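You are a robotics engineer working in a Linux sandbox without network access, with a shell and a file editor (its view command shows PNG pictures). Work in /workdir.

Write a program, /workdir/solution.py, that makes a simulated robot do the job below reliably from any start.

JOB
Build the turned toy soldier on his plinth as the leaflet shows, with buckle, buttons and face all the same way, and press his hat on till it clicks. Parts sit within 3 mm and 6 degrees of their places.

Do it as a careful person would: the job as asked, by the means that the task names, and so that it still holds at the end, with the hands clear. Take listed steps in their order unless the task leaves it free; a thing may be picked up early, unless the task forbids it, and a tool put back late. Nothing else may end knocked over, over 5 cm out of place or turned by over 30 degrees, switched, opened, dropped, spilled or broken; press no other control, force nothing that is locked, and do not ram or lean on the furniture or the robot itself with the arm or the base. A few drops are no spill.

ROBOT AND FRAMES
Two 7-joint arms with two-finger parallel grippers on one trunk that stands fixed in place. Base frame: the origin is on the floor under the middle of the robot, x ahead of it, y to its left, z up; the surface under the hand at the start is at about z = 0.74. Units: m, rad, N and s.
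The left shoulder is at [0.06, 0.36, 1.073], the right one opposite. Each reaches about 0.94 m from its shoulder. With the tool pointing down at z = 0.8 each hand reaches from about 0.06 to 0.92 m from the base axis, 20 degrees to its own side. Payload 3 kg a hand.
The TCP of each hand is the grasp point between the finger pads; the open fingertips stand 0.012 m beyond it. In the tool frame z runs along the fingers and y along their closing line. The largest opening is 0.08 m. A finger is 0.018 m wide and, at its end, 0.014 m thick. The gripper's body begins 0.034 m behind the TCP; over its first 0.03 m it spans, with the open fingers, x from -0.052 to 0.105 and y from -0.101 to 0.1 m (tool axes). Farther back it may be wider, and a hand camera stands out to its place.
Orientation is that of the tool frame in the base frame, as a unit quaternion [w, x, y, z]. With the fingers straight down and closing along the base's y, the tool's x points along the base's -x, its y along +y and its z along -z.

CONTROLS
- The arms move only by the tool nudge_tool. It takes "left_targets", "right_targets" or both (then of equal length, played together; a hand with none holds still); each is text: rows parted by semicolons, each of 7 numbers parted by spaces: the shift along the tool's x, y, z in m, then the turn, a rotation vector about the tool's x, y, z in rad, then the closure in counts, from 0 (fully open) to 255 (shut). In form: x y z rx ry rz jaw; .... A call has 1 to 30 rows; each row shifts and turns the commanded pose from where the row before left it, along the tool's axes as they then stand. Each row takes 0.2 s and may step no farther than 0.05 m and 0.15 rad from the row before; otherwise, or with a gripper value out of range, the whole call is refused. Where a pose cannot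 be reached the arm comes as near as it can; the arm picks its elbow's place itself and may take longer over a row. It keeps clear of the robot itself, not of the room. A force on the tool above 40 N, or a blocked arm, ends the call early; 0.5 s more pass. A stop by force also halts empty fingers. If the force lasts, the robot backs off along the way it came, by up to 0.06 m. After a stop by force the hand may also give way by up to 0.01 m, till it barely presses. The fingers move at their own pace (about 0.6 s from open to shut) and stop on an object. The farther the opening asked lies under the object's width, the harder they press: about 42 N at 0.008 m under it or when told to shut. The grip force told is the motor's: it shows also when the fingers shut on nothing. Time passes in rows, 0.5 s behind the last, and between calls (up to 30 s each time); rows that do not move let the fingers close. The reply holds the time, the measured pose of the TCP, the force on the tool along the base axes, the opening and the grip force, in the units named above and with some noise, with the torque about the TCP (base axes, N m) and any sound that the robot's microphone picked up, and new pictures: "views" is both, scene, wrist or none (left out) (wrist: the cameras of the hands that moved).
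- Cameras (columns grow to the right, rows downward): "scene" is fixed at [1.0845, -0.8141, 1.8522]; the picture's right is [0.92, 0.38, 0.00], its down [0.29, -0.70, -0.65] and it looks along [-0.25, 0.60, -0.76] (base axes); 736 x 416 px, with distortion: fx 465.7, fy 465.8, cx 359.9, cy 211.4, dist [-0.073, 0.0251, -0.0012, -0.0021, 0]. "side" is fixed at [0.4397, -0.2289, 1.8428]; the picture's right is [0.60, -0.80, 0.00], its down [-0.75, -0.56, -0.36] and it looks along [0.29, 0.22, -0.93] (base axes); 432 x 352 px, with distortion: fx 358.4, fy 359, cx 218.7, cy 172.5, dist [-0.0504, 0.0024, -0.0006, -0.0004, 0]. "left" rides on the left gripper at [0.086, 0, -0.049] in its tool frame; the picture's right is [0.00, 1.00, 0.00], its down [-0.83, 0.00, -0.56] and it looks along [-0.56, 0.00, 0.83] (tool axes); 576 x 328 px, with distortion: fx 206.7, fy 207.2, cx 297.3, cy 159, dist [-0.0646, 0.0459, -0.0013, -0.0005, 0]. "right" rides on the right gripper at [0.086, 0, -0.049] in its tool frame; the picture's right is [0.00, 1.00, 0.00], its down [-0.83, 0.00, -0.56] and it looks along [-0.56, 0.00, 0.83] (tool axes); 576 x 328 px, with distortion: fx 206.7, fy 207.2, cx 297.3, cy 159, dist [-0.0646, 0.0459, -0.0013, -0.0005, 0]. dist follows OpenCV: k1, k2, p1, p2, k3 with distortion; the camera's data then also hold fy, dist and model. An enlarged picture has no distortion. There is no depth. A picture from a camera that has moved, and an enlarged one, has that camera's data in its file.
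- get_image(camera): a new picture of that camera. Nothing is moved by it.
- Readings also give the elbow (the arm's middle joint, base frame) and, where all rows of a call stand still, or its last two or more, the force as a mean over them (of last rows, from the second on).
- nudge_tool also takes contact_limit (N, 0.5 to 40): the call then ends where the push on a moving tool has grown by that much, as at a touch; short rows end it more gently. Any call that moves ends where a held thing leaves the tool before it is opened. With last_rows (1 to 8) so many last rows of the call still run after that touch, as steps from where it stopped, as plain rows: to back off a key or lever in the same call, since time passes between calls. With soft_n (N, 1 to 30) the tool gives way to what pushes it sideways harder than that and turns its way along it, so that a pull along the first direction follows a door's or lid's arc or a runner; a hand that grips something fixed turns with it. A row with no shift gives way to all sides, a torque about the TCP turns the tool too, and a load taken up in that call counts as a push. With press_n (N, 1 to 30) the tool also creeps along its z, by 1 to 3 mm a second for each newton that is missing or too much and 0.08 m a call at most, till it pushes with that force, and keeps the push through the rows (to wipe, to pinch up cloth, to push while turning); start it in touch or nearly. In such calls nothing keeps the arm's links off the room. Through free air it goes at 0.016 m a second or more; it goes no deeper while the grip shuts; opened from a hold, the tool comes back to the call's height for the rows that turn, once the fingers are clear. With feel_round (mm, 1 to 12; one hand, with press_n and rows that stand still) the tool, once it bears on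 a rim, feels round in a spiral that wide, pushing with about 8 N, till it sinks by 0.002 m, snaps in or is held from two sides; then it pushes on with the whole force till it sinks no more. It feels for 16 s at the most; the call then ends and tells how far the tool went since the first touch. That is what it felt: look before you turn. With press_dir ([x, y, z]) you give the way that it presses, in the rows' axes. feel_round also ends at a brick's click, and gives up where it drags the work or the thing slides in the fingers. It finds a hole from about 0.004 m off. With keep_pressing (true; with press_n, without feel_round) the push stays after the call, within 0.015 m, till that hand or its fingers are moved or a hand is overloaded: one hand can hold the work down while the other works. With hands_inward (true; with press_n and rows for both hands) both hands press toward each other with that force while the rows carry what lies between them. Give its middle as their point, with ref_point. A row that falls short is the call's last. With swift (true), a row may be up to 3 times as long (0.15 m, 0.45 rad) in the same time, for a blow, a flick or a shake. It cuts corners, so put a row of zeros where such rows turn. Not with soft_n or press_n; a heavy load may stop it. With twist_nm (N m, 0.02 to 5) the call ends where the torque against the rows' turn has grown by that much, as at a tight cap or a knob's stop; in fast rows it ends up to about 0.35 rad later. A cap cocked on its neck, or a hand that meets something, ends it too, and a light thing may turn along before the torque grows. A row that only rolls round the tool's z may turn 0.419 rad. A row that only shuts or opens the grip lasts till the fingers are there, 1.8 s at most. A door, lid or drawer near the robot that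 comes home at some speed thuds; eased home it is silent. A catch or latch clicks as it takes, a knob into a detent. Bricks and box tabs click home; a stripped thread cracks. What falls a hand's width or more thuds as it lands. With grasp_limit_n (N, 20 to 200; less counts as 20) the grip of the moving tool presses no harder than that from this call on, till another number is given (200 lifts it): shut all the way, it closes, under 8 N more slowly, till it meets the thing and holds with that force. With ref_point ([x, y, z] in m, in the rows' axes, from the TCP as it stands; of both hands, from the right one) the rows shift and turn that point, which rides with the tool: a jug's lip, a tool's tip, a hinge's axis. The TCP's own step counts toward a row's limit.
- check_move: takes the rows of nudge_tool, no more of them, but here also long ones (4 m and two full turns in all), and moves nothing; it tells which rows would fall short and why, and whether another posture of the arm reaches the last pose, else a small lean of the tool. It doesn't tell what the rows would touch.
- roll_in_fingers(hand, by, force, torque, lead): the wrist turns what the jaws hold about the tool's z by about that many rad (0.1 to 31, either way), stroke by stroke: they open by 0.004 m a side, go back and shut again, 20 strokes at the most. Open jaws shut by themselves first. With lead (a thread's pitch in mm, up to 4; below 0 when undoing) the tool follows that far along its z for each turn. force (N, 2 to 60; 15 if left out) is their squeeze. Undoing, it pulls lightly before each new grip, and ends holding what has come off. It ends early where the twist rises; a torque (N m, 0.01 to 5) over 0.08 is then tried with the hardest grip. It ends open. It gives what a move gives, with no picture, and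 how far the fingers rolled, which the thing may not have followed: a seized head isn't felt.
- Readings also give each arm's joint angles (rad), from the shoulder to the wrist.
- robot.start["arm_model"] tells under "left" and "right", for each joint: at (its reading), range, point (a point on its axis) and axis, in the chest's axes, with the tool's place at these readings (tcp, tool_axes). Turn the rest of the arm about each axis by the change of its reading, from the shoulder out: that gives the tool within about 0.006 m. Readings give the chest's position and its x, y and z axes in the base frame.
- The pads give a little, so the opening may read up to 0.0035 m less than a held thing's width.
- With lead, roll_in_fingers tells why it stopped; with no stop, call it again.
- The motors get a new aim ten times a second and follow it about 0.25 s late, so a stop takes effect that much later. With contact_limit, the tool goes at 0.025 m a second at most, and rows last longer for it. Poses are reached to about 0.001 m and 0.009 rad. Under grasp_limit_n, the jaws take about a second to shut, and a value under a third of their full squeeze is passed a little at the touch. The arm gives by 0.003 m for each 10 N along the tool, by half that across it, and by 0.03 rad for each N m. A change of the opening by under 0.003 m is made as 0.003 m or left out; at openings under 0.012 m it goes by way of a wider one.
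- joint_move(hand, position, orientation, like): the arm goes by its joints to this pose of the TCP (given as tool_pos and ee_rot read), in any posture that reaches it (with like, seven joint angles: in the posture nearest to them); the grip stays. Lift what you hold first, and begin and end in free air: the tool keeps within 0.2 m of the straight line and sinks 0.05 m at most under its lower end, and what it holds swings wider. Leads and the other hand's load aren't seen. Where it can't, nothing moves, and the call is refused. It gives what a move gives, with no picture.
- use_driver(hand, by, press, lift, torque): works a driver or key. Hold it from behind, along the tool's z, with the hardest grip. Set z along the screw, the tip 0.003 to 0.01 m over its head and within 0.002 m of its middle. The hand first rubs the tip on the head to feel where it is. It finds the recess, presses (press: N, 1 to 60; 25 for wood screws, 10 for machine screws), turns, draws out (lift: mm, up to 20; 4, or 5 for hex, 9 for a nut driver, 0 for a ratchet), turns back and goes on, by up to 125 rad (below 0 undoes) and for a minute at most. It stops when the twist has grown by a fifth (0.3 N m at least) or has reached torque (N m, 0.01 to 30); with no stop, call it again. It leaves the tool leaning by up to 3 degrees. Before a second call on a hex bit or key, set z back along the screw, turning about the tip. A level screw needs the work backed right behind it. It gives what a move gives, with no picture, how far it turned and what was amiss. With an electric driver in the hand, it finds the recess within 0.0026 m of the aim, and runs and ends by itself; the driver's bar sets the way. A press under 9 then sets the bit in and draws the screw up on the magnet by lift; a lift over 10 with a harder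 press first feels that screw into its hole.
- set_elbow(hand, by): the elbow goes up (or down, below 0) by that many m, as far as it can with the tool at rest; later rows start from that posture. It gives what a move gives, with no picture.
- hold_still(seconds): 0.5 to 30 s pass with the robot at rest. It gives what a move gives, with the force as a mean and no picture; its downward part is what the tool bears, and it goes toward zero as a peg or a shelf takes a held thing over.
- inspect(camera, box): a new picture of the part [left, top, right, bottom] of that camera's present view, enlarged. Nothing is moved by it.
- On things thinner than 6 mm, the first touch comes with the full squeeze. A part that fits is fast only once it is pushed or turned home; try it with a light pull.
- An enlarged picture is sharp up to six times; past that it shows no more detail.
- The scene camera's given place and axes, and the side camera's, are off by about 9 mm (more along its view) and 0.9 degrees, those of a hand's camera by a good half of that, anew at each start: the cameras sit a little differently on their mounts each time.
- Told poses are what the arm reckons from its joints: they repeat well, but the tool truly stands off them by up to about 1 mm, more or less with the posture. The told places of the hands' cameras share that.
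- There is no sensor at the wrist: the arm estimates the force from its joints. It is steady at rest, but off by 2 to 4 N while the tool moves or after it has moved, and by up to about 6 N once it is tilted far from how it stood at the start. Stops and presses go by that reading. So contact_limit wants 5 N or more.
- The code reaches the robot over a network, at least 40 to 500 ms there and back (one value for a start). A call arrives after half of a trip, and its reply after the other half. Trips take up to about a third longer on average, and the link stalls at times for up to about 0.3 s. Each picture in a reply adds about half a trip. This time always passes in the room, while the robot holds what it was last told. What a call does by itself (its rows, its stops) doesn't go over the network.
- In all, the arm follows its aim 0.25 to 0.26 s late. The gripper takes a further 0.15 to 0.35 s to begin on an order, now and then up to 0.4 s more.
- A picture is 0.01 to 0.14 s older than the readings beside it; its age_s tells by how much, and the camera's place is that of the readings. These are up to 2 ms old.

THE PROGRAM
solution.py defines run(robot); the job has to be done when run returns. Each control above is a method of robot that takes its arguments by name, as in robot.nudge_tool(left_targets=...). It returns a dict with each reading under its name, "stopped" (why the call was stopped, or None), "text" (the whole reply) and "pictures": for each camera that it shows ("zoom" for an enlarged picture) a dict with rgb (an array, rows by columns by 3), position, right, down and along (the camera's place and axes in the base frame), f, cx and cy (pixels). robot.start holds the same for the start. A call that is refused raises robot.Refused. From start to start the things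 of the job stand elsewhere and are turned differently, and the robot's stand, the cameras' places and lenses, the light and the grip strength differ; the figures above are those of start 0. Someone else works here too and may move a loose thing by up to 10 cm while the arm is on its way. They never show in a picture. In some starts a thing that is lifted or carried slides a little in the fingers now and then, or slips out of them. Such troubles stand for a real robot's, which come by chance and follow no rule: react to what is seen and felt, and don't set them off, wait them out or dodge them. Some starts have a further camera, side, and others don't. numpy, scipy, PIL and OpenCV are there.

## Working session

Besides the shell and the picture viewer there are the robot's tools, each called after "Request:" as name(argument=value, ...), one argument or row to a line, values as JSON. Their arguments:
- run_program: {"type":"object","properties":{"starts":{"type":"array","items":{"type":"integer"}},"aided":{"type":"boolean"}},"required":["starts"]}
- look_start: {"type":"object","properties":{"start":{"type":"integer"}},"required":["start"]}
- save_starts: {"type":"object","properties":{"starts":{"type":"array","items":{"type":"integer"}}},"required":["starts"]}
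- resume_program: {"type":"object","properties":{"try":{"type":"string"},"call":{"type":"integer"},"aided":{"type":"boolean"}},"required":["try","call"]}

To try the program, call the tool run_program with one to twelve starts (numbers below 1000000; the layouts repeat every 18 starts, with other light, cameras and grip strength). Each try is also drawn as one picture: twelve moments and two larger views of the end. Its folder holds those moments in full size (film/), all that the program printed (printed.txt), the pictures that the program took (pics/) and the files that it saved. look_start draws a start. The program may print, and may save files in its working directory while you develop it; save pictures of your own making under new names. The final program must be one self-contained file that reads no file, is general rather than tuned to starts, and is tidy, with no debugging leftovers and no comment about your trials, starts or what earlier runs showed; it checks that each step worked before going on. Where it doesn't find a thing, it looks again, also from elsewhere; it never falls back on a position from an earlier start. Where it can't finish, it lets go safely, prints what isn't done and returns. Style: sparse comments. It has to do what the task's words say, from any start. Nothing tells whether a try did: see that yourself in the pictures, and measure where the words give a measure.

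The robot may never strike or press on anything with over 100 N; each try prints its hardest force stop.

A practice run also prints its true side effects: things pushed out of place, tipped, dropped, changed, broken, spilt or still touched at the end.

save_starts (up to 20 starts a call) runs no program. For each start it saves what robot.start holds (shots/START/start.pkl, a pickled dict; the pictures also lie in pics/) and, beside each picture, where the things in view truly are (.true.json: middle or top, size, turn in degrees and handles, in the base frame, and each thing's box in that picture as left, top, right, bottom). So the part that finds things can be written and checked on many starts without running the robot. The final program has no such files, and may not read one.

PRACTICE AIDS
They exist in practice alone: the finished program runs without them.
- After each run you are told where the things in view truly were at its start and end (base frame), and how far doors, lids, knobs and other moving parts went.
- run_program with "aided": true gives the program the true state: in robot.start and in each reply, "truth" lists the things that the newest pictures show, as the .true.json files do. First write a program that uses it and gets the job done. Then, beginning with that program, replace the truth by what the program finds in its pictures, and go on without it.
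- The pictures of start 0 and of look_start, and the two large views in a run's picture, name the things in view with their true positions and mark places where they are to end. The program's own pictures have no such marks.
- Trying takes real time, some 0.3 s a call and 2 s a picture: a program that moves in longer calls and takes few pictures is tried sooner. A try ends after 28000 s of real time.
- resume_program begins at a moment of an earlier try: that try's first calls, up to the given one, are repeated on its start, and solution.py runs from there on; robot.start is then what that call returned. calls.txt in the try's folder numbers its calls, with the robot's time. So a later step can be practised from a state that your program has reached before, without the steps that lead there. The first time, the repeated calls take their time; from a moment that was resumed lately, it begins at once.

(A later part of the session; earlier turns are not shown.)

```bash
cd /workdir; cat src/g_plan.py; cat mk.sh sm.sh ed.py
```

```text
# ---------------------------------------------------------------- choosing a grip

@dataclass
class Grips:
    """Tool poses in the part's frame, by turn and by place on the pads, and how poor a hold each is."""
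    poses: np.ndarray
    cost: np.ndarray
    width: float
    opening: float


@lru_cache(None)
def side_grips(kind, band=0, rough=False):
    """A rough grip may press on buckle, buttons or nose; it will do to shift a part, but not to build it in."""
    low, high, width = KINDS[kind].bands[band]
    fold = KINDS[kind].fold
    sides = [a for a in range(0, 360 // fold, 15) if fold == 2 or rough or abs(a % 180 - 90) <= 30] if fold else [0]
    steepest = 150 if rough or not fold else 70
    middles = np.array([(x, 0, z) for x in (-5, -2.5, 0, 2.5, 5) for z in np.arange(3, 11.1)])
    line = np.linspace(low - high, high - low, 21)[:, None] / 2
    poses, costs = [], []
    for side, pitch in itertools.product(sides, range(-steepest, steepest + 1, 10)):
        R = rot_z(side * DEG) @ rot_y(pitch * DEG) @ DOWN
        p = middles[:, None] + line * R[2]
        held = ((abs(p[..., 0]) < 7.5) & (p[..., 2] > -5) & (p[..., 2] < 10.5)).mean(1) * (high - low)
        poses.append([pose(((low + high) / 2 * UP - R @ m) * MM, R) for m in middles])
        cost = 1.2 * (1 - held / (high - low)) + 0.03 * np.hypot(middles[:, 0], middles[:, 2] - 3)
        cost += fold == 1 and abs(side % 180 - 90) > 30
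        if not rough:
            _, down, along = apply(inv(poses[-1][0] @ MOUNT), -0.03 * UP)
            cost += 0.15 * (pitch * DEG) ** 2 + 4 * max(np.arctan2(-down, along) - 0.45, 0)
            cost += 2 * max(0.7 - angle_between(R @ MOUNT[:3, 3], UP), 0) * (not KINDS[kind].steady)
        cost[(held < min(4.0, 0.9 * (high - low))) | (middles[:, 0] != 0) & (pitch == 0)] = np.inf
        costs.append(cost)
    return Grips(np.array(poses), np.array(costs), width * MM, (width + (10 if fold == 1 else 7)) * MM)


def end_grips(kind):
    """Grips that close along the part's axis; the yoke is taken by its plate, beside the peg."""
    length, beside = (0.009, 0.024) if kind == "yoke" else (SHAPES[kind].height, 0.0)
    depths = {"arm": (5, 7, 8, 9, 10), "yoke": (-2, 0, 2, 4, 6)}.get(kind, (3, 6, 9, 11, 13))
    middles = np.array([(x, 0, z) for x in (-7, -6, -5, -4, -2, 0, 2, 4, 5, 6, 7) for z in depths]) * MM
    turns = [rot_z(a * DEG) @ rot_x(s * np.pi / 2) for s in SIDES for a in (range(0, 360, 20) if beside else [0])]
    poses = [[pose((beside, 0, length / 2) - R @ m, R) for m in middles] for R in turns]
    cost = 150 * np.maximum(abs(middles[:, 0]) + 0.003, middles[:, 2])
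    return Grips(np.array(poses), np.tile(cost, (len(turns), 1)), length, min(length + 0.008, WIDEST))


def spins(kind, T, steps=24):
    """All poses that the part's symmetry makes the same as T."""
    ways_up = [T, T @ pose(SHAPES[kind].height * UP, rot_x(np.pi))] if kind == "leg" and abs(T[2, 2]) < 0.7 else [T]
    return [U @ pose(R=rot_z(a)) for U in ways_up for a in np.linspace(0, 2 * np.pi, KINDS[kind].fold or steps, endpoint=False)]


def turned_about(T, pivot, R):
    return pose(pivot, R) @ pose(-pivot) @ T


def backed(T, by):
    return T @ pose((0, 0, -by))


class Site:
    """The cost of each grip on a thing in any of several poses, worked out closely only on demand."""

    def __init__(self, hand, thing, grips, poses, cost, opening, rise, taking):
        self.hand, self.thing, self.opening, self.rise, self.taking = hand, thing, opening, rise, taking
        self.tools = poses[:, None] @ grips[:, :, None]
        self.cost = cost + np.zeros(self.tools.shape[:3])
        lowest = (self.tools[..., 2, :3] @ finger_points(opening, dense=False).T).min(-1) + self.tools[..., 2, 3]
        self.cost[(self.tools[..., 2, 2] > 0.2) | (lowest < TABLE + CLEARANCE)] = np.inf
        turn, which = np.nonzero(np.isfinite(self.cost).any(1))
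        tools = self.tools[turn, np.where(np.isfinite(self.cost), lowest, 0)[turn, :, which].argmax(1), which]
        clear = hand.room.gap(spread(tools, PALM_POINTS[False]), [thing], far=0.001).min(1) > -0.002
        tools[:, :3, 3] += 0.005 * unit(hand.chain.shoulder - tools[:, :3, 3])
        self.q, reach = np.zeros((*self.cost.shape[::2], 7)), np.full(len(tools), np.inf)
        if clear.any():
            self.q[turn[clear], which[clear]], reach[clear] = hand.postures(tools[clear], 5, travel=0.03)
        for failed in hand.room.mishaps:
            reach += 1.5 * (np.linalg.norm((tools - failed) * (1, 1, 1, 10), axis=(1, 2)) < 0.45)
        self.cost[turn, :, which] += reach[:, None]
        self.tight, self.stage = np.zeros(self.cost.shape), np.zeros(self.cost.shape, int)

    def total(self):
        return self.cost + self.tight + 0.05 * (2 - self.stage)

    def narrow(self):
        """Drops the turns that are no good; tells which are left."""
        kept = np.isfinite(self.cost + self.tight).any((1, 2))
        self.tools, self.cost, self.q, self.tight, self.stage = (
            a[kept] for a in (self.tools, self.cost, self.q, self.tight, self.stage))
        return kept

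    def best(self):
        """The index of the cheapest grip and pose that are clear, if there is one."""
        while np.isfinite(self.total().min()):
            index = np.unravel_index(self.total().argmin(), self.cost.shape)
            if self.stage[index] == 2:
                return index
            self.refine(index)
        return None

    def refine(self, index):
        """First the hand in all grips of that turn at once, then this grip with its ways in and out."""
        if self.stage[index] == 0:
            index = (index[0], np.flatnonzero(np.isfinite(self.cost[index[0], :, index[2]])), index[2])
            gap = self.gaps(self.tools[index])
            gap *= self.hand.chain.solve(self.tools[index], np.tile(self.q[index[::2]], (len(gap), 1)), 12)[1]
        else:
            tool = self.tools[index]
            raised = np.array([shifted(tool, s * self.rise * UP) for s in (0.15, 0.4, 0.7, 1)])
            gap = min(self.gaps(np.array([backed(tool, d) for d in (0, 0.008, 0.018, 0.032, 0.05)])).min(),
                      self.gaps(raised, carrying=True).min())
            gap *= self.hand.chain.solve(np.array([backed(tool, 0.05), raised[-1]]), np.tile(self.q[index[::2]], (2, 1)))[1].all()
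        self.tight[index] = np.where(gap > CLEARANCE, 0.5 * (1 - gap / 0.008) ** 2, np.inf)
        self.stage[index] += 1

    def gaps(self, tools, carrying=False):
        room, thing = self.hand.room, self.thing
        fingers, own = spread(tools, finger_points(self.opening)), self.taking and not carrying
        gap = np.minimum(room.gap(fingers, [thing], far=0.008).min(1), room.palm_gap(tools, [] if own else [thing]) - 0.002)
        return np.where(thing.shape.distance(apply(inv(thing.T), fingers)).min(1) > CLEARANCE, gap, 0) if own else gap


@dataclass
class Plan:
    hand: Hand
    cost: float
    grips: Grips
    opening: float
    take: np.ndarray  # the tool in the frame of the thing as it lies
    grip: np.ndarray  # the tool in the frame of the thing once it is held
    end: np.ndarray
    postures: list
    rough: bool


def plan_move(hand, thing, grips, endings, rise, held=None, opening=None):
    """The best grip that takes the thing and leaves it in one of the end poses for that grip's turn, or None.

    The closing fingers may first turn the thing into the pose that it is held in."""
    starts, opening = spins(thing.kind, thing.T if held is None else held, 72 if opening else 24), opening or grips.opening
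    take = Site(hand, thing, grips.poses, np.array([starts]), grips.cost[..., None], opening, 0.03, True)
    if take.best() is None:
        return None
    poses = grips.poses[take.narrow()]
    ends, extra = endings(poses[:, 0, :3, :3])
    possible = np.where(np.isfinite(take.total()).any(2), 0, np.inf)
    sites = [take, Site(hand, thing, poses, ends, possible[..., None] + extra[:, None], grips.opening, rise, False)]
    for _ in range(3000):
        costs = [site.total() for site in sites]
        total = costs[0].min(2) + costs[1].min(2)
        if np.isinf(total.min()):
            break
        g = np.unravel_index(total.argmin(), total.shape)
        picks = [(*g, cost[g].argmin()) for cost in costs]
        stages = [site.stage[index] for site, index in zip(sites, picks)]
        if min(stages) == 2:
            return Plan(hand, total[g], grips, opening, inv(thing.T) @ take.tools[picks[0]], poses[g], ends[picks[1][::2]],
                        [site.q[index[::2]] for site, index in zip(sites, picks)], held is not None)
        sites[np.argmin(stages)].refine(picks[np.argmin(stages)])
    return None


def plan_onward(hand, endings, rise):
    """The best end pose for the load as it now sits in the fingers, or None."""
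    grip = inv(hand.load.T)
    ends, extra = endings(grip[None, :3, :3])
    site = Site(hand, Thing(hand.load.kind, hand.tcp @ hand.load.T), grip[None, None], ends, extra, hand.opening, rise, False)
    index = site.best()
    return index and Plan(hand, site.total()[index], None, hand.opening, None, grip, ends[index[::2]],
                          [None, site.q[index[::2]]], False)


def seatings(step, seat, turns):
    """For each turn of a grip: poses to let the part go in, and their costs."""
    drops = (0.001, 0.006, 0.012) if step.depth > 40 else (0.001,)
    ends = np.tile([shifted(T, drop * UP) for drop in drops for T in spins(step.kind, seat)], (len(turns), 1, 1, 1))
    return ends, 40 * (ends[..., 2, 3] - seat[2, 3])


def plan_step(hand, thing, step, seat):
    return plan_move(hand, thing, side_grips(step.kind), partial(seatings, step, seat), step.depth * MM + 0.015)


def free_spots(room, thing, hands):
    """Level places that lie well clear of everything else, within easy reach of all these hands."""
    size, ring = thing.shape.size, np.linspace(0, 2 * np.pi, 16, endpoint=False)
    ring = np.c_[np.cos(ring), np.sin(ring), 0 * ring] * (size + 0.006) + 0.002 * UP
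    spots = np.concatenate([plan_grid(z, 0.015).reshape(-1, 3) for z in (TABLE, TABLE + 0.009)])
    spots = spots[(abs(room.gap(spots[:, None] + ring, [thing]) - 0.002) < 0.001).all(1) & (within(room.top, spots) > size + 0.015)]
    apart = np.min([np.linalg.norm((spots - t.middle)[:, :2], axis=1) - t.shape.size - 0.05 * t.built
                    for t in room.things if t is not thing and t.kind in KINDS], axis=0) - size
    apart = np.minimum(apart, room.gap(spots + 0.03 * UP, [thing], far=0.021) * 4 - 0.014)
    cost = 25 * np.maximum(0.07 - apart, 0) + 8 * np.maximum(spots[:, 1] + 0.2 - room.wall, 0)
    cost += sum(8 * abs(np.linalg.norm((spots - hand.chain.shoulder)[:, :2], axis=1) - 0.62) for hand in hands)
    cost += 2 * np.linalg.norm(spots - thing.middle, axis=1) + 20 * np.maximum(0.07 - within(room.top, spots), 0)
    cost[apart < 0.015] = np.inf
    for _ in range(3):
        if np.isfinite(cost.min()):
            spot = spots[cost.argmin()]
            cost[np.linalg.norm(spots - spot, axis=1) < 0.07] = np.inf
            yield spot


def put_downs(thing, spot, builder, anyhow, turns):
    """For each turn of a grip: poses at the spot with the closing line level, and their costs.

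    Best is upright or near enough to fall upright, then lying with the top toward the builder's shoulder."""
    kind, shape, away = KINDS[thing.kind], thing.shape, unit((spot - builder.chain.shoulder) * (1, 1, 0))
    tools, drops = zip(*[(rot_z(heading(away) + yaw * DEG) @ rot_y(pitch * DEG) @ DOWN, drop) for yaw in range(0, 360, 45)
                         for pitch in range(-40, 81, 10) for drop in (0.0, 0.01)[:1 + anyhow]])
    R = np.array(tools) @ turns.transpose(0, 2, 1)[:, None]
    tilt, fallen = np.round(np.arccos(R[..., 2, 2].clip(-1, 1)) / DEG), thing.T[2, 2] < 0.7
    cost = np.full(tilt.shape, 8.0 if anyhow else np.inf) + tilt / 90
    for rest in [t for t in kind.tilts + kind.fallen if 70 < t < 100 and (fallen or not kind.steady)]:
        lying = 2 + 0.6 * np.arccos((-R[..., 2] @ away).clip(-1, 1)) ** 2 + abs(tilt - rest) / 8
        cost = np.where(abs(tilt - rest) <= 16, lying, cost)
    if kind.steady:
        standing = 1.5 * tilt / kind.steady + 0.3 * (R[..., 0] @ away) ** 2 * (kind.fold == 1)
        cost = np.where(tilt <= kind.steady * (fallen or anyhow), standing, cost)
    poses = np.tile(np.eye(4), (*tilt.shape, 1, 1))
    poses[..., :3, :3], poses[..., :3, 3] = R, spot - R @ shape.middle
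    poses[..., 2, 3] = spot[2] + np.where(tilt < 70, 0.001, 0.003) + drops - (R[..., 2, :] @ shape.edges[::5, :3].T).min(-1)
    return poses, cost + 200 * np.array(drops)


def rough_holds(room, thing):
    """Ways to take the thing, the plainest first: grips, the pose it turns into as the fingers shut, the opening."""
    kind = KINDS[thing.kind]
    families = [side_grips(thing.kind, band, True) for band in range(len(kind.bands))]
    yield from ((grips, thing.T, grips.opening) for grips in families)
    if thing.kind == "yoke" and thing.T[2, 2] < -0.3:
        yield end_grips("yoke"), resting(thing.shape, swing(thing.T[:3, 2], thing.T[:3, 2] * (1, 1, 0)) @ thing.T[:3, :3],
                                         thing.middle, apply(thing.T, thing.shape.corners)[:, 2].min()), 0.045
    if abs(thing.T[2, 2]) < 0.5 and not kind.fold:
        if thing.kind in ("arm", "boot", "leg"):
            axis, grips = thing.T[:3, 2], end_grips(thing.kind)
            yield grips, thing.T, grips.opening
            if abs(axis[2]) < 0.13:
                yield grips, turned_about(thing.T, thing.T[:3, 3], swing(axis, axis * (1, 1, 0))), grips.opening
        for leeway, skew in itertools.product((0.002, 0.012), (15, -15, 30, -30, 45, -45, 58, -58)):
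            for grips, (low, high, _) in zip(families, kind.bands):
                pivot = apply(thing.T, (low + high) / 2 * MM * UP)
                turned_by = [turned_about(thing.T, pivot, rot_z(s * skew * DEG)) for s in (0.5, 1)]
                opening = grips.width / np.cos(skew * DEG) + 0.022 * abs(np.tan(skew * DEG)) + 0.007
                if opening < WIDEST and room.gap(spread(np.array(turned_by), thing.shape.spots[:, :3]), [thing]).min() > -leeway:
                    yield grips, turned_by[1], opening


def plan_shift(hand, thing, builder):
    """A move to a free place where the builder can take the thing well."""
    spots = list(free_spots(hand.room, thing, {hand, builder}))
    for (grips, held, opening), spot in itertools.product(rough_holds(hand.room, thing), spots):
        plan = plan_move(hand, thing, grips, partial(put_downs, thing, spot, builder, False), 0.03, held, opening)
        if plan:
            return plan
    return None


def plan_unload(hand, builder):
    thing = Thing(hand.load.kind, hand.tcp @ hand.load.T)
    for spot in free_spots(hand.room, thing, {hand, builder}):
        plan = plan_onward(hand, partial(put_downs, thing, spot, builder, True), 0.03)
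        if plan:
            return plan
    raise Trouble(f"no place to set the {thing.kind} down")


def centred(lying, grip):
    """How a part will sit in the tool once the fingers have shut on its sides: midway and square to them."""
    axis, point = lying[:3, 2], apply(lying, grip[2, 3] * UP)
    return shifted(turned_about(lying, point, swing(axis, axis * (1, 0, 1))), (0, -point[1], 0))


def side_views(hand, tool, point):
    """Two poses of the tool, near the given one and turned alike, from which the point shows well and from two sides."""
    probes = point + lattice((0.016, 0.016, 0), 0.016) - 0.004 * UP
    blockers = [(fingers_shape(round(hand.width / MM)), np.eye(4)), (hand.load.shape, hand.load.T)]
    best = (0.0, [tool])
    for pitch in (0, 20, -20, 40, -40):
        tools = np.array([shifted(tool @ pose(R=rot_y(pitch * DEG)), shift + 0.03 * UP)
                          for shift in lattice((0.06, 0.06, 0.015), 0.03)])
        q, reached = hand.chain.solve(tools, np.tile(hand.q, (len(tools), 1)), 12)
        worth = 1.0 * (reached & hand.free(q) & hand.free((q + hand.q) / 2))
        for k in np.flatnonzero(worth):
            local = apply(inv(tools[k]), probes)
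            seen = apply(inv(hand.mount), local)
            shown = (abs(seen[:, :2]) < seen[:, 2:] * (1.0, 0.62)).all(1)
            for shape, T in blockers:
                shown &= ~hidden(local, hand.mount[:3, 3], shape, T, 1 * MM)
            worth[k] = shown.mean() * 0.15 / np.linalg.norm(seen, axis=1).mean()
        sights = unit((tools @ hand.mount)[:, :3, 3] - point)
        pairs = np.outer(worth, worth) * np.minimum(np.linalg.norm(sights[:, None] - sights, axis=-1) + 0.01, 0.7)
        best = max(best, (pairs.max(), tools[list(np.unravel_index(pairs.argmax(), pairs.shape))]), key=lambda b: b[0])
        if best[0] > 0.15:
            break
    return best[1]
#!/bin/bash
cd /workdir; for f in src/*.py; do cat $f; echo; echo; done > solution.py; [ "$1" = final ] || cat dbg.py >> solution.py; python3 -m py_compile solution.py
#!/bin/bash
# summary of runs
for d in runs/$1_start*; do echo "== $d $(tail -1 $d/printed.txt)"; grep "TEXT\|REFUSED\|ASTRAY\|STOP\|TROUBLE\|ONWARD\|Error\|PLAN.*\(None\|True\|cost [2-9]\)" $d/log.txt | sed 's/stopped in row//; s/(left hand)//; s/(right hand)//; s/: the force on the tool changed.*/ touch/; s/toolz.*//' | cut -c1-100 | tr -s ' ' | tr '\n' '|'; echo; done
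import sys
def sub(p,a,b,n=1):
    p='/workdir/'+(p if p.endswith('.py') else [f for f in __import__('glob').glob('src/'+p+'*.py')][0]); s=open(p).read()
    assert s.count(a)>=1,('missing',p,a); assert n==0 or s.count(a)==n,('count',s.count(a),a)
    open(p,'w').write(s.replace(a,b))

def cut(p,a,b,new):
    import glob
    f=glob.glob('/workdir/src/'+p+'*.py')[0]; s=open(f).read(); assert s.count(a)==1,(a,s.count(a)); i=s.index(a); j=s.index(b,i) if b else len(s)
    open(f,'w').write(s[:i]+new+s[j:])
```

```bash
cd /workdir; ls runs | tail -20; ls runs/021_start62; cat lv.py; cat pt2.py; grep -n "check_seat\|seat error\|do_step\|press" runs/021_start62/log.txt | tail -40
```

```text
019_start12
019_start13
019_start14
019_start15
019_start16
019_start17
020_start36
020_start37
020_start38
020_start39
020_start40
020_start41
020_start44
020_start46
021_start54
021_start55
021_start57
021_start59
021_start62
021_start64
calls.txt
dbg.pkl
film
film.png
log.txt
pics
printed.txt
solution.py
from dev import *
def load(run):
    d=pickle.load(open(glob.glob(f'/workdir/runs/{run}/dbg.pkl')[0],'rb')); return d
def view(d,n):
    r=d['views'][n]
    blk=[((RACK if k=='rack' else SHAPES[k] if isinstance(k,str) else fingers_shape(k)),T) for k,T in r['blk']]
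    v=View(cv2.imdecode(r['jpg'],1),r['f'],r['c'],r['camera'],blk,[u['wood'] for u in d['views'] if u['h']==r['h'] and u['wood'] is not None][0],r['tool']); v.n=n; v.h=r['h']; v.q=r['q']; return v
def asm(spec):
    th=[Thing(k,T) for k,T,s in spec]; return Assembly(th,[t for t,(k,T,s) in zip(th,spec) if s])
if __name__=='__main__':
    d=load(sys.argv[1]); ims=[]
    for a in sys.argv[2:]:
        if a[0]=='v': ims.append(overlay(view(d,int(a[1:])),[])); continue
        typ,kind,ns,T0,T,sc=d['log'][int(a)]
        for n in ns[-int(os.environ.get('N',3)):]:
            im=overlay(view(d,n),[(SHAPES[kind] if isinstance(kind,str) else asm(kind),T)] if T is not None else [],n=int(os.environ.get('P',150))); cv2.putText(im,f'{a} v{n} {sc:.2f}',(5,20),0,.6,(255,255,255),2); ims.append(im)
    mont(ims,'v/o.png',int(os.environ.get('C',3)),float(os.environ.get('S',.75)))
from lv import *
class R0: pass
def world(run,lay):
    d=load(run); rb=R0(); rb.start=pickle.load(open(f'shots/{lay}/start.pkl','rb'))
    room=Room(); room.wall=float([l for l in open(f'runs/{run}/log.txt') if ' wall ' in l][0].split()[2])
    room.top=np.array([(.53,room.wall),(.53,room.wall-1.33),(1.04,room.wall-1.33),(1.04,room.wall)]); room.brink=room.wall-1.43
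    room.things=[Thing(k,T,built=b,berth=be) for k,T,b,be in d['things']]
    return room,{h:Hand(rb,h,room) for h in('left','right')}
if __name__=='__main__':
    room,H=world('019_start15',15); h=H['right']
    th=[t for t in room.things if t.kind=='arm' and not t.built][0]; T0=th.T; print(th.middle,th.T[:3,2])
    for dx in (0,.01,-.01):
      for a in (0,45,90,135,180,225):
        th.T=shifted(turned_about(T0,th.middle if dx==0 and a==0 else apply(T0,th.shape.middle),rot_z(a*DEG)),(dx,0,0))
        t=time.time(); p=plan_shift(h,th,h); print(dx,a,th.T[:3,2].round(2),p and (round(p.cost,2),p.grips.width,p.opening,(th.T@p.take)[:3,2].round(2)),f'{time.time()-t:.0f}s',flush=True)
249: 471.3 do_step belt
293: 556.2 do_step belt
325: 648.1   seat error belt 0.4 2.3 0.3
328: 652.3 check_seat belt belt
331: 656.1   seat error belt 0.8 0.5 0.6
332: 656.1 do_step chest
362: 736.4   seat error chest 0.3 0.4 0.3
365: 740.9 check_seat chest chest
368: 744.8   seat error chest 1.0 -0.7 0.5
369: 744.8 do_step yoke
403: 806.6   seat error yoke 0.7 1.2 0.0
406: 810.8 check_seat yoke yoke
409: 814.4   seat error yoke 1.0 -0.7 0.3
410: 814.4 do_step arm
432: 866.7 do_step arm
456: 918.8 do_step arm
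486: 975.6   seat error arm 0.4 11.8 0.3
489: 979.9 check_seat arm arm
492: 984.1   seat error arm 1.2 0.9 0.2
493: 984.1 do_step arm
522:1043.7   seat error arm 0.6 7.2 1.8
525:1049.3 check_seat arm arm
529:1056.0   seat error arm 0.9 0.3 0.4
530:1056.0 do_step head
561:1126.8   seat error head 0.4 0.5 0.2
564:1131.1 check_seat head head
567:1138.2   seat error head 1.6 0.5 1.0
568:1138.2 do_step brim
603:1201.1   seat error brim 0.3 1.3 0.3
606:1205.2 check_seat brim brim
609:1209.2   seat error brim 0.6 -0.2 0.2
610:1209.2 do_step hat
639:1257.5   seat error hat 0.5 1.9 0.5
640:1257.5 press hat
645:1267.1 check_seat hat hat
648:1271.1   seat error hat 0.4 0.2 0.2
649:1271.1 do_step plume
678:1321.3   seat error plume 0.5 1.3 1.4
681:1326.3 check_seat plume plume
684:1330.3   seat error plume 0.1 0.3 0.5
```

```bash
cd /workdir; sed -n '/do_step head/,$p' runs/021_start62/log.txt | cut -c1-200
```

```text
1056.0 do_step head
1056.0 study head
1060.3   pin 164 head [176] 0.57 [ 676.4 -187.4  774.7] tilt 0.3 yaw -171.0
1069.3   pin 165 head [176, 177] 0.57 [ 675.9 -187.1  775. ] tilt 0.2 yaw -170.9
1077.5   pin 166 head [176, 177, 178] 0.56 [ 675.6 -186.9  774.9] tilt 0.1 yaw -170.2
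1077.5 PLAN right head cost 0.34 rough False w 39 open 49 toolz [-0.17, -0.47, -0.87] -> [0.37, 0.34, -0.87] end [647.3  36.4 900.4]
1077.5 grasp head
1083.6   open 49 -> 49.0
1083.6   route 2 0.1s False [[697.0, -145.0, 865.0], [687.0, -160.0, 854.0], [685.0, -164.0, 814.0]]
1090.8   measure 167 head [179] 0.79 d [0.1 0.4 0.2] r [ 0.4 -0.2 -0. ]
1090.8   measure 168 head [179] 0.80 d [0. 0. 0.] r [ 0. -0. -0.]
1092.7   glide {'step': 0.005, 'contact_limit': 9} tcp [ 679.8 -178.1  788.7] miss d [-0.1 -0.3  0.1] r [ 0.  -0.1 -0. ] F [0.  2.4 0.2] w 49.0
1093.5   homed [-0.2 -0.1  0.3] F [0.  2.4 0.3]
1095.1   glide {'step': 0.003, 'contact_limit': 7} tcp [ 677.5 -185.   776.2] miss d [-0.2 -0.7 -0. ] r [ 0.  -0.1 -0. ] F [-2.2  3.2 -1. ] w 49.0
1096.7   glide {'step': 0.0012, 'contact_limit': 7} tcp [ 677.  -186.   771.6] miss d [0.3 0.3 0.4] r [ 0.  -0.1 -0. ] F [0.4 1.9 0. ] w 49.0
1097.7   measure 169 head [179, 180] 0.77 d [-0.1 -0.3  0. ] r [-0.1 -0.  -0.1]
1097.7   measure 170 head [180] 0.77 d [-0.1 -0.4  0.2] r [-0. -0. -0.]
1099.4   open 0 -> 38.3
1102.2 build_in head
1103.2   held 171 head [181] 0.76 d [-0.   0.  -0.7] r [0.1 0.1 0. ]
1103.2   route 2 0.7s True [[676.0, -187.0, 802.0], [652.0, -10.0, 1001.0], [646.0, 35.0, 951.0]]
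1110.8 locate_guide head
1116.8   measure 172 soldier [182, 183] 0.59 d [-2.2 -0.1  0.8] r [-0.1 -0.  -0.2]
1116.8   measure 173 soldier [182, 183] 0.83 d [-0.2  0.1  0.2] r [-0.  0.  0.]
1121.0   held 174 head [184] 0.84 d [ 0.1  0.1 -0. ] r [0.1 0.  0.1]
1121.0 start_on head
1122.1   homed [ 0.   0.6 -0.1] F [-1.   0.4 -0.4]
1124.3   glide {'step': 0.001, 'contact_limit': 6} tcp [643.6  35.2 929.5] miss d [ 0.5  0.3 -0.4] r [0.2 0.1 0.1] F [ 1.   1.  -0.4] w 38.3
1124.3 push_home head
1125.7   glide {'step': 0.002, 'contact_limit': 8} tcp [643.4  35.3 922.8] miss d [ 0.3  0.4 -0.7] r [0.2 0.1 0.1] F [ 0.4  0.4 -0.5] w 38.3
1126.8   held 175 head [185] 0.82 d [ 0. -0. -0.] r [ 0.  -0.1 -0. ]
1126.8   seat error head 0.4 0.5 0.2
1126.8 let_go
1128.3   open 49 -> 49.3
1131.1 check_seat head head
1138.2   measure 176 soldier [186, 187] 0.73 d [ 1.5  1.2 -0.2] r [ 0.  -0.   0.7]
1138.2   measure 177 head [186] 0.81 d [-0.5 -0.6  0.6] r [ 0.2 -0.4 -0.9]
1138.2   seat error head 1.6 0.5 1.0
1138.2 do_step brim
1138.2 study brim
1141.9   pin 178 brim [188] 0.82 [ 685.5 -380.2  759.8] tilt 0.4 yaw -3.4
1148.8   pin 179 brim [188, 190] 0.75 [ 685.2 -380.2  760. ] tilt 0.2 yaw -5.6
1148.8   pin 180 hat [189, 191] 0.86 [ 655.7 -311.9  766.8] tilt 0.1 yaw -0.3
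1148.8 PLAN right brim cost 0.27 rough False w 52 open 59 toolz [0.0, 0.0, -1.0] -> [-0.01, 0.0, -1.0] end [646.6  37.6 934.9]
1148.8 grasp brim
1154.4   open 59 -> 58.9
1156.4   measure 181 brim [192] 0.70 d [-0.3 -0.   1.5] r [-0.   0.5 -0. ]
1156.4   measure 182 brim [192] 0.70 d [-0.  0.  0.] r [-0.  0.  0.]
1158.4   glide {'step': 0.005, 'contact_limit': 9} tcp [ 685.  -380.4  788. ] miss d [-0.  -0.1  0.2] r [-0.1  0.1  0. ] F [-0.4  1.6 -0.9] w 58.9
1159.1   homed [-0.   0.   0.2] F [-0.4  1.6 -0.8]
1160.7   glide {'step': 0.003, 'contact_limit': 7} tcp [ 684.9 -380.1  774.1] miss d [-0.   0.2  0.5] r [-0.1  0.1  0. ] F [ 0.1  0.3 -0.2] w 58.9
1162.5   glide {'step': 0.0012, 'contact_limit': 7} tcp [ 685.4 -380.3  767.3] miss d [0.5 0.2 0.1] r [-0.1  0.1  0. ] F [ 1.6 -1.4  0.5] w 58.9
1163.6   measure 183 brim [192, 193] 0.68 d [ 0.1 -0.1 -0.1] r [-0.1  0.1  0. ]
1163.6   measure 184 brim [193] 0.69 d [ 0.2 -0.1  0. ] r [-0. -0.  0.]
1165.4   open 0 -> 47.0
1168.2 build_in brim
1169.3   held 185 brim [194] 0.85 d [-0.   0.   0.1] r [-0.7  0.4 -0. ]
1169.3   route 2 0.3s True [[684.0, -380.0, 797.0], [631.0, 26.0, 1016.0], [647.0, 38.0, 976.0]]
1173.1 locate_guide brim
1178.7   measure 186 soldier [195, 196] 0.74 d [-2.  -0.7 -0.2] r [-0.  -0.  -0.5]
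1178.7   measure 187 soldier [195, 196] 0.85 d [-0.1 -0.   0. ] r [ 0.   0.  -0.8]
1183.0   held 188 brim [197] 0.76 d [0.8 0.  3.9] r [0.6 0.1 0.3]
1183.0 ONWARD (np.float64(0.041952751023474275), array([644.5,  36.9, 934.8]))
1184.8 locate_guide brim
1190.3   measure 189 soldier [198, 199] 0.71 d [-0.   0.2  0.1] r [-0.   0.   0.8]
1190.3   measure 190 soldier [198, 199] 0.85 d [-0.1 -0.  -0.1] r [0.  0.  0.4]
1194.6   held 191 brim [200] 0.75 d [ 0. -0.  0.] r [-0.   0.   0.1]
1194.6 start_on brim
1196.3   homed [-0.3  0.  -0.2] F [0.4 1.4 0.9]
1198.5   glide {'step': 0.001, 'contact_limit': 6} tcp [644.3  37.  957.2] miss d [-0.1 -0.1 -0.8] r [ 0.2 -0.  -0.2] F [-0.2  1.3  1.1] w 47.0
1198.5 push_home brim
1200.1   glide {'step': 0.002, 'contact_limit': 8} tcp [644.2  37.4 949.3] miss d [-0.2  0.3 -0.4] r [ 0.2 -0.1 -0.2] F [-0.2  0.2 -0.4] w 47.0
1201.1   held 192 brim [201] 0.83 d [-0.  0. -0.] r [ 0.1 -0.1  0. ]
1201.1   seat error brim 0.3 1.3 0.3
1201.1 let_go
1202.5   open 59 -> 58.9
1205.2 check_seat brim brim
1209.2   measure 193 soldier [202, 203] 0.67 d [-0.4  0.3  0.4] r [ 0.  0. -0.]
1209.2   measure 194 brim [202] 0.80 d [ 0.5  0.2 -0.2] r [-0.1  0.2 -0.1]
1209.2   seat error brim 0.6 -0.2 0.2
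1209.2 do_step hat
1209.2 study hat
1213.8   pin 195 hat [204] 0.82 [ 655.1 -311.9  766.6] tilt 0.3 yaw 1.7
1220.6   pin 196 hat [204, 205] 0.82 [ 655.6 -311.9  766.8] tilt 0.2 yaw 0.5
1220.6 PLAN right hat cost 0.07 rough False w 42 open 49 toolz [0.0, 0.0, -1.0] -> [-0.01, 0.0, -1.0] end [644.1  37.3 940.8]
1220.6 grasp hat
1223.2   open 49 -> 49.0
1225.6   measure 197 hat [206] 0.83 d [0.  0.  0.9] r [-0.1 -0.2  0. ]
1225.6   measure 198 hat [206] 0.83 d [-0. -0.  0.] r [-0. -0.  0.]
1227.5   glide {'step': 0.005, 'contact_limit': 9} tcp [ 655.2 -312.   802. ] miss d [-0.2 -0.2 -0.1] r [0.1 0.2 0.1] F [ 0.2 -0.1 -0.3] w 49.0
1228.3   homed [-0.2 -0.2 -0.1] F [ 0.2  0.  -0.4]
1229.9   glide {'step': 0.003, 'contact_limit': 7} tcp [ 655.6 -311.5  787.9] miss d [-0.1  0.2 -0.4] r [0.1 0.2 0. ] F [-1.  -0.2  0.4] w 49.0
1231.5   glide {'step': 0.0012, 'contact_limit': 7} tcp [ 655.9 -311.9  781.9] miss d [ 0.2  0.1 -0.6] r [0.1 0.2 0. ] F [-0.3  0.8  1.5] w 49.0
1232.5   measure 199 hat [206, 207] 0.83 d [-0.3 -0.1 -0. ] r [ 0. -0.  0.]
1232.5   measure 200 hat [207] 0.86 d [-0.3 -0.1 -0. ] r [0. 0. 0.]
1234.4   open 0 -> 40.9
1237.2 build_in hat
1238.3   held 201 hat [208] 0.82 d [ 0.3 -0.1 -0. ] r [-0.  -0.1 -0.1]
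1238.3   route 2 0.2s True [[655.0, -313.0, 811.0], [649.0, -102.0, 1003.0], [644.0, 38.0, 998.0]]
1242.3 locate_guide hat
1248.0   measure 202 soldier [209, 210] 0.42 d [ 1.3  0.3 -1.3] r [-0.  -0.  -0.5]
1248.0   measure 203 soldier [209, 210] 0.74 d [-0.8 -0.3  0.6] r [ 0.  -0.  -0.7]
1252.3   held 204 hat [211] 0.81 d [ 0.1 -0.   0. ] r [ 0.1  0.1 -0. ]
1252.3 start_on hat
1253.2   homed [ 0.1  0.2 -0. ] F [-0.8 -0.8 -0.9]
1255.4   glide {'step': 0.001, 'contact_limit': 6} tcp [645.   38.5 975.3] miss d [ 0.2  0.3 -0.1] r [-0.3 -0.2  0.2] F [-1.2  0.7 -1.3] w 40.9
1255.4 push_home hat
1256.4   glide {'step': 0.002, 'contact_limit': 8} tcp [645.1  38.9 972.9] miss d [ 0.3  0.7 -0.1] r [-0.3 -0.2  0.2] F [-0.6  0.2  0.6] w 40.9
1257.5   held 205 hat [212] 0.85 d [ 0.  0. -0.] r [-0.   0.2 -0.1]
1257.5   seat error hat 0.5 1.9 0.5
1257.5 press hat
1261.2   TEXT heard: snap
1261.2   glide {'step': 0.001, 'contact_limit': 16} tcp [645.3  39.3 967. ] miss d [0.4 1.3 8.7] r [ 0.  -0.4 -0.2] F [-2.  -1.4 14.7] w 40.0
1262.8 let_go
1264.0   open 49 -> 49.0
1267.1 check_seat hat hat
1271.1   measure 206 soldier [213, 214] 0.58 d [0.1 1.3 0.4] r [-0.  -0.1 -0.7]
1271.1   measure 207 hat [213] 0.88 d [ 0.1 -0.4  1.2] r [ 0.2 -0.1  1. ]
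1271.1   seat error hat 0.4 0.2 0.2
1271.1 do_step plume
1271.1 study plume
1275.4   pin 208 plume [215] 0.62 [ 731.2 -268.3  769.1] tilt 0.4 yaw 1.1
1283.1   pin 209 plume [215, 216] 0.67 [ 731.3 -268.5  769.1] tilt 0.1 yaw 0.9
1283.1 PLAN right plume cost 0.13 rough False w 16 open 23 toolz [0.0, 0.0, -1.0] -> [-0.0, 0.0, -1.0] end [644.8  38.6 962.6]
1283.1 grasp plume
1285.6   open 23 -> 22.3
1287.6   measure 210 plume [217] 0.74 d [ 0.2 -0.   0.9] r [-0.  -0.1  0. ]
1287.6   measure 211 plume [217] 0.74 d [-0.  0.  0.] r [-0. -0.  0.]
1289.6   glide {'step': 0.005, 'contact_limit': 9} tcp [ 731.3 -268.5  796.6] miss d [-0.1  0.  -0.6] r [ 0.  -0.   0.1] F [-1.7 -0.8  0.1] w 22.3
1290.4   homed [-0.1 -0.1 -0.5] F [-1.7 -0.7  0.2]
1292.0   glide {'step': 0.003, 'contact_limit': 7} tcp [ 731.5 -268.2  783.7] miss d [0.  0.2 0.1] r [ 0.  -0.   0.1] F [-0.7 -0.5 -0.2] w 22.3
1293.7   glide {'step': 0.0012, 'contact_limit': 7} tcp [ 730.7 -269.3  776.7] miss d [-0.7 -0.6 -0.4] r [ 0.  -0.   0.1] F [-0.4 -0.3  0.2] w 22.3
1294.8   measure 212 plume [217, 218] 0.71 d [-0.2  0.1  0.1] r [-0. -0.  0.]
1294.8   measure 213 plume [218] 0.70 d [-0.2  0.1 -0. ] r [0. 0. 0.]
1296.2   open 0 -> 14.5
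1298.9 build_in plume
1300.0   held 214 plume [219] 0.76 d [ 0.3 -0.1 -0.4] r [-0.1 -0.   0.1]
1300.0   route 2 0.2s True [[730.0, -270.0, 806.0], [679.0, -85.0, 1012.0], [645.0, 39.0, 1016.0]]
1304.2 locate_guide plume
1309.7   measure 215 soldier [220, 221] 0.53 d [ 0.2 -1.  -0.2] r [-0.  -0.   0.6]
1309.7   measure 216 soldier [220, 221] 0.79 d [ 0.  0. -0.] r [-0.  -0.1 -0.3]
1314.8   held 217 plume [222] 0.77 d [-0.1 -0.   0.1] r [ 0.4  0.2 -0. ]
1314.8 start_on plume
1316.6   homed [-0.2 -0.2  0.5] F [-0.8  1.4 -0.4]
1319.0   glide {'step': 0.001, 'contact_limit': 6} tcp [645.   37.3 993.7] miss d [0.  0.3 0.8] r [0.2 0.  0.1] F [-1.   1.1 -0.9] w 14.5
1319.0 push_home plume
1320.2   glide {'step': 0.002, 'contact_limit': 8} tcp [645.2  37.5 988.9] miss d [0.2 0.5 0.3] r [ 0.2 -0.1  0.1] F [-1.5  0.5 -1.4] w 14.5
1321.3   held 218 plume [223] 0.75 d [ 0.2 -0.  -0.2] r [ 0.2 -1.4 -0. ]
1321.3   seat error plume 0.5 1.3 1.4
1321.3 let_go
1323.4   open 23 -> 23.5
1326.3 check_seat plume plume
1330.3   measure 219 soldier [224, 225] 0.58 d [0.1 0.1 0.4] r [-0. -0. -0.]
1330.3   measure 220 plume [224] 0.65 d [ 0.  -0.1  0.3] r [-0.  -0.5 -1.1]
1330.3   seat error plume 0.1 0.3 0.5
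1330.3 leave
1330.3 free_hands
```

```bash
cd /workdir; cat src/d_kin.py; cat src/e2_find.py; grep -n "127[01]\.[0-9]" runs/021_start62/calls.txt | cut -c1-200 | head; for s in 64 59; do grep -n "do_step plume" runs/021_start$s/log.txt; done
```

```text
# ---------------------------------------------------------------- the arms' geometry

class Chain:
    """One arm's joints. All methods take many postures at once."""

    def __init__(self, model, chest):
        self.at = np.array(model["at"])
        self.low, self.high = np.array(model["range"]).T
        self.points = apply(chest, model["point"])
        self.axes = unit(np.array(model["axis"]) @ chest[:3, :3].T)
        self.tool = chest @ pose(model["tcp"], squared(np.array(model["tool_axes"]).T))
        self.shoulder = self.points[0]
        self.skews = np.cross(np.eye(3), self.axes[:, None])

    def forward(self, q):
        """The tool's pose, and each joint's point and axis."""
        turn = q - self.at
        R, p = np.tile(np.eye(3), (len(q), 1, 1)), np.zeros((len(q), 3))
        points, axes = [], []
        for k, K in enumerate(self.skews):
            points.append(p + R @ self.points[k])
            axes.append(R @ self.axes[k])
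            s, c = np.sin(turn[:, k, None, None]), np.cos(turn[:, k, None, None])
            R = R @ (np.eye(3) + s * K + (1 - c) * (K @ K))
            p = points[-1] - R @ self.points[k]
        T = np.tile(np.eye(4), (len(q), 1, 1))
        T[:, :3, :3], T[:, :3, 3] = R @ self.tool[:3, :3], p + R @ self.tool[:3, 3]
        return T, np.stack(points, 1), np.stack(axes, 1)

    def solve(self, targets, q, rounds=30, margin=0.07):
        """Postures near q that reach the targets, and whether they do."""
        low, high = self.low + margin, self.high - margin
        low[3] = ELBOW_STRAIGHTEST + margin
        q = np.clip(q, low, high)
        scale = np.array([1, 1, 1, 0.2, 0.2, 0.2])
        for k in range(rounds + 1):
            T, points, axes = self.forward(q)
            miss = np.c_[targets[..., :3, 3] - T[:, :3, 3],
                         rotvec(targets[..., :3, :3] @ T[:, :3, :3].transpose(0, 2, 1))] * scale
            reached = np.linalg.norm(miss, axis=1) < 0.3 * MM
            if k == rounds or reached.all():
                return q, reached
            J = np.dstack([np.cross(axes, T[:, None, :3, 3] - points), axes]) * scale
            damping = (2e-5 + 0.05 * (miss ** 2).sum(1))[:, None, None] * np.eye(6)
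            for _ in range(2):
                step = (J @ np.linalg.solve(J.transpose(0, 2, 1) @ J + damping, miss[..., None]))[..., 0]
                J = J * ~(((q <= low) & (step < 0)) | ((q >= high) & (step > 0)))[..., None]
            q = np.clip(q + np.clip(step, -0.5, 0.5), low, high)
# ---------------------------------------------------------------- finding things

def table_tint(view):
    tints = view.tints()
    uv = view.project(lattice((0.2, 0.5, 0), 0.005) + (0.73, 0, TABLE))
    tints = sample(tints, uv[view.inside(uv)][None])[0]
    return np.median(tints[tints[:, 0] < np.percentile(tints[:, 0], 30) + 0.15], axis=0)


def chart(views, paint, points):
    """How likely the paint is at each of a grid of points."""
    total, count = np.zeros(points.shape[:2]), np.zeros(points.shape[:2])
    for view in views:
        uv = view.project(points)
        shown = view.inside(uv)
        total += shown * pick_out(view.paints, paint, uv)
        count += shown
    return total / np.maximum(count, 1)


def plan_grid(z, step, x=(0.5, 1.02), y=(-0.72, 0.8)):
    X, Y = np.meshgrid(np.arange(*x, step), np.arange(*y, step), indexing="ij")
    return np.dstack([X, Y, np.full(X.shape, z)])


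def find_top(views):
    """The outline of the table's top, which ends at a wall on the left."""
    grid = plan_grid(TABLE, 0.004, (0.44, 1.04), (-0.9, 0.9))
    wood = (chart(views, WOOD, grid) + chart(views, MAT, grid) > 0.6).astype(np.uint8)
    wood = cv2.morphologyEx(cv2.morphologyEx(wood, cv2.MORPH_CLOSE, np.ones((3, 3))), cv2.MORPH_OPEN, np.ones((7, 7)))
    patches = cv2.findContours(wood, cv2.RETR_EXTERNAL, cv2.CHAIN_APPROX_SIMPLE)[0]
    j, i = cv2.convexHull(max(patches, key=cv2.contourArea))[:, 0].T
    return grid[i, j, :2]


def within(corners, points):
    """How far inside the convex outline the points lie."""
    sides = unit(np.roll(corners, -1, 0) - corners) @ [[0, 1], [-1, 0]]
    sides *= np.sign(((corners.mean(0) - corners) * sides).sum(1))[:, None]
    return (points[..., :2] @ sides.T - (corners * sides).sum(1)).min(-1)


def find_leaflet(views):
    shape, best = SHAPES["leaflet"], (0, None)
    shifts = lattice((0.06, 0.35, 0), (0.004, 0.006, 1))
    for yaw in np.arange(-12, 13, 3) * DEG:
        T = pose((0.94, 0, TABLE), rot_z(yaw))
        score = edge_match([shape] * len(views), T, views, shifts, 4 * MM) * paint_match(shape, T, views, shifts)
        best = max(best, (score.max(), shifted(T, shifts[score.argmax()])), key=lambda b: b[0])
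    T, share = fit([shape] * len(views), best[1], views, [0.01, 0.01, 0.001, 0.003, 0.003, 0.05], np.array([8, 5, 3, 2]) * MM)
    return Thing("leaflet", T, share, berth=0.012)


def find_boards(views):
    grid = plan_grid(TABLE + 0.009, 0.002)
    mat = cv2.morphologyEx((chart(views, MAT, grid) > 0.5).astype(np.uint8), cv2.MORPH_OPEN, np.ones((5, 5)))
    boards = []
    for contour in sorted(cv2.findContours(mat, cv2.RETR_EXTERNAL, cv2.CHAIN_APPROX_SIMPLE)[0], key=cv2.contourArea)[::-1]:
        (j, i), sides, angle = cv2.minAreaRect(contour)
        if not 0.2 < min(sides) * 0.002 <= max(sides) * 0.002 < 0.33:
            continue
        tries = []
        for kind, quarter in [("body board", 0), ("body board", 1)] + [("head board", k) for k in range(4)]:
            shapes = [SHAPES[kind]] * len(views)
            T = pose((*grid[int(i), int(j), :2], TABLE), rot_z(quarter * np.pi / 2 - angle * DEG))
            shifts = lattice((0.016, 0.016, 0), 0.002)
            T = shifted(T, shifts[edge_match(shapes, T, views, shifts, 2.5 * MM).argmax()])
            T, share = fit(shapes, T, views, [0.01, 0.01, 0.0005, 0.001, 0.001, 0.05], np.array([5, 3, 2, 1.5]) * MM)
            tries.append(Thing(kind, T, share * paint_match(SHAPES[kind], T, views, count=200)[0], berth=0.0))
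        boards.append(max(tries, key=lambda t: t.score))
    return boards


def ground_points(view, uv, z):
    rays = np.c_[(uv - view.centre) / view.f, np.ones(len(uv))] @ view.camera[:3, :3].T
    return view.camera[:3, 3] + rays * ((z - view.camera[2, 3]) / np.minimum(rays[:, 2], -0.05))[:, None]


def clues(views, paint, room, spacing, anyhow):
    """Places on the table, a little apart, where the views show a patch of the paint that nothing known explains."""
    places = []
    for view in views:
        size = max(3, int(0.005 * view.scale(ground_points(view, view.centre[None], TABLE)[0])))
        patch = cv2.blur((view.paints[paint] > 0.9).astype(np.float32), (size, size)) > 0.85
        depth = cv2.distanceTransform(patch.astype(np.uint8), cv2.DIST_L2, 3)[::size // 2 + 1, ::size // 2 + 1]
        uv = np.argwhere(depth)[:, ::-1] * (size // 2 + 1.0)
        points = ground_points(view, uv, TABLE - 0.01)
        keep = np.flatnonzero(within(room.top, points) > 0.008)
        known = [t for t in room.things if t.kind not in FLAT and (not anyhow or paint in t.shape.spots[:, 7])]
        for shape, T in view.blockers + [(t.shape, t.T) for t in known]:
            keep = keep[~hidden(points[keep], view.camera[:3, 3], shape, T, 4 * MM)]
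        places.append(np.c_[ground_points(view, uv[keep], TABLE + 0.02), depth[depth > 0][keep] / size])
    places, chosen = np.concatenate(places), []
    while len(places):
        chosen.append(places[places[:, 3].argmax(), :3])
        places = places[np.linalg.norm(places[:, :3] - chosen[-1], axis=1) > spacing]
    return chosen


def views_of(point, radius, views, most=3):
    """The views that show the ball round the point best."""
    probes = point + radius * np.array([(0, 0, 0), (1, 0, 0), (-1, 0, 0), (0, 1, 0), (0, -1, 0), (0, 0, 1)])
    worth = []
    for view in views:
        shown = view.inside(view.project(probes))
        for shape, T in view.blockers if shown.any() else ():
            shown &= ~hidden(probes, view.camera[:3, 3], shape, T, 0.0)
        worth.append((shown.mean() > 0.6) * shown.mean() ** 2 * view.scale(point))
    return [views[k] for k in np.argsort(worth)[::-1][:most] if worth[k] > 0.4 * max(worth)]


def rest_turns(kind, tilts):
    for tilt in tilts:
        if tilt % 180 or kind == "yoke":
            yaws = np.arange(0, 180 if kind in ("leg", "yoke") and tilt <= 90 else 360, 15)
        else:
            yaws = [0]
        yield from (rot_z(yaw * DEG) @ rot_x(tilt * DEG) for yaw in yaws)


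def resting(shape, R, place, height=TABLE):
    return pose((*(place - R @ shape.middle)[:2], height - (shape.edges[:, :3] @ R[2]).min()), R)


def likeness(shape, T, views, tolerance, shifts=np.zeros((1, 3)), count=200):
    return edge_match([shape] * len(views), T, views, shifts, tolerance, count) * paint_match(shape, T, views, shifts, count)


def best_spin(kind, T, views, tolerance):
    """The part turned about its own axis to where it looks as in the pictures."""
    if not KINDS[kind].fold or kind == "yoke":
        return T
    turns = [T @ pose(R=rot_z(a * DEG)) for a in np.arange(0, 360 / KINDS[kind].fold, 10)]
    return max(turns, key=lambda t: likeness(SHAPES[kind], t, views, tolerance)[0])


def stands_out(kind, T, views):
    """The share of the part's surroundings in the views that has not its own paint."""
    same = []
    for view in views:
        uv = view.project(apply(T, SHAPES[kind].edges[:, :3]))
        hull = cv2.convexHull(uv.astype(np.float32))[:, 0]
        hull = np.r_[hull, hull[:1]]
        way = np.r_[0, np.cumsum(np.linalg.norm(np.diff(hull, axis=0), axis=1))]
        ring = np.c_[[np.interp(np.linspace(0, way[-1], 40), way, c) for c in hull.T]].T
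        ring += unit(ring - ring.mean(0)) * 0.004 * view.scale(T[:3, 3])
        same.extend(pick_out(view.paints, KINDS[kind].paint, ring[view.inside(ring)]) > 0.9)
    return 1 - np.mean(same) if same else 0.0


def search(kind, place, views, tilts, heights=None):
    """The part of that kind that agrees best with the views, near the place."""
    shape, tries = SHAPES[kind], []
    reach = 0.012 + 0.4 * shape.size
    heights = (0, 0.009, 0.017)[:2 + (kind == "brim")] if heights is None else heights
    shifts = np.concatenate([lattice((reach, reach, 0), 0.0025) + z * UP for z in heights])
    for R in rest_turns(kind, tilts):
        T = resting(shape, R, place)
        score = paint_match(shape, T, views, shifts, 50)
        likely = shifts[score > max(0.4, 0.7 * score.max())]
        if len(likely):
            score = score[score > max(0.4, 0.7 * score.max())] * edge_match([shape] * len(views), T, views, likely, 2 * MM)
            tries.append((score.max(), shifted(T, likely[score.argmax()])))
    tries.sort(key=lambda t: -t[0])
    unlike = [t for t in tries if angle_between(t[1][:3, 2], tries[0][1][:3, 2]) > 0.8]
    found = [Thing(kind, None, 0.0)]
    for score, T in tries[:1] + unlike[:1]:
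        if score > max(0.2, 0.6 * tries[0][0]):
            shapes, doubt = [shape] * len(views), [0.01, 0.01, 0.003, 0.1, 0.1, 0.2]
            T = fit(shapes, T, views, doubt, np.array([4, 2.5]) * MM, 1 * MM)[0]
            T = best_spin(kind, T, views, 1.2 * MM)
            T, share = fit(shapes, T, views, doubt, np.array([2.5, 1.5, 1]) * MM, 1 * MM)
            found.append(Thing(kind, T, share * paint_match(shape, T, views, count=200)[0] * stands_out(kind, T, views) ** 2))
    return max(found, key=lambda thing: thing.score)


def pin_down(thing, views):
    """The pose of a loose part from close views, whichever way it lies."""
    kind = KINDS[thing.kind]
    tilts = kind.tilts + ((11, 22) if kind.bands[0][2] > 30 else ()) + (kind.fallen if thing.T[2, 2] < 0.8 else ())
    found = search(thing.kind, thing.middle, views, tilts)
    tries = [Thing(thing.kind, None, 0.0)]
    for T in [thing.T] + [found.T] * (found.T is not None):
        shapes, doubt = [thing.shape] * len(views), [0.01, 0.01, 0.003, 0.1, 0.1, 0.1]
        T = fit(shapes, T, views, doubt, np.array([3, 2, 1.2]) * MM, 0.3 * MM)[0]
        T = best_spin(thing.kind, T, views, 0.6 * MM)
        T, share = fit(shapes, T, views, doubt, np.array([1.5, 1, 0.6, 0.4]) * MM, 0.3 * MM)
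        tries.append(Thing(thing.kind, T, share * paint_match(thing.shape, T, views, count=200)[0]))
    return max(tries, key=lambda t: t.score)


def still_there(thing, views):
    near = views_of(thing.middle, 0.012, views)
    return bool(near) and likeness(thing.shape, thing.T, near, 1.5 * MM, lattice((0.003, 0.003, 0.003), 0.0015)).max() > 0.35


def overlap(a, b):
    depth = min(u.shape.distance(apply(inv(u.T) @ v.T, v.shape.spots[::7, :3] * 0.8 + 0.2 * v.shape.middle)).min()
                for u, v in ((a, b), (b, a)))
    return depth < -2 * MM or np.linalg.norm((a.middle - b.middle)[:2]) < 0.01


def find_parts(views, room, wanted, fallen=False, anyhow=False):
    """Adds to the room the wanted parts that the views show, the large ones first."""
    for group in LOOKALIKES:
        seen = []
        for kind in set(group) & set(wanted):
            tilts = ANY_TILT if anyhow else KINDS[kind].tilts + fallen * KINDS[kind].fallen
            for place in clues(views, KINDS[kind].paint, room, max(0.022, SHAPES[kind].size), anyhow):
                near = views_of(place, 0.012, views)
                if near:
                    seen.append(search(kind, place, near, tilts, (0, 0.009, 0.021, 0.037) if anyhow else None))
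        for thing in sorted(seen, key=lambda t: -t.score):
            if thing.score > 0.22 and thing.kind in wanted and not any(overlap(thing, t) for t in room.things if t.kind in KINDS):
                wanted.remove(thing.kind)
                room.things.append(thing)
886:886 1270.0 s joint_move
887:887 1271.1 s hold_still
888:888 1271.2 s inspect
889:889 1271.3 s inspect
563:1484.6 do_step plume
586:1396.7 do_step plume
```

Request:
save_starts(
  starts=[62,64,59],
)

```text
shots/62: start.pkl, pics/000_scene.true.json, pics/000_right.true.json, pics/000_left.true.json, pics/000_side.true.json
shots/64: start.pkl, pics/000_scene.true.json, pics/000_right.true.json, pics/000_left.true.json, pics/000_side.true.json
shots/59: start.pkl, pics/000_scene.true.json, pics/000_right.true.json, pics/000_left.true.json, pics/000_side.true.json
```

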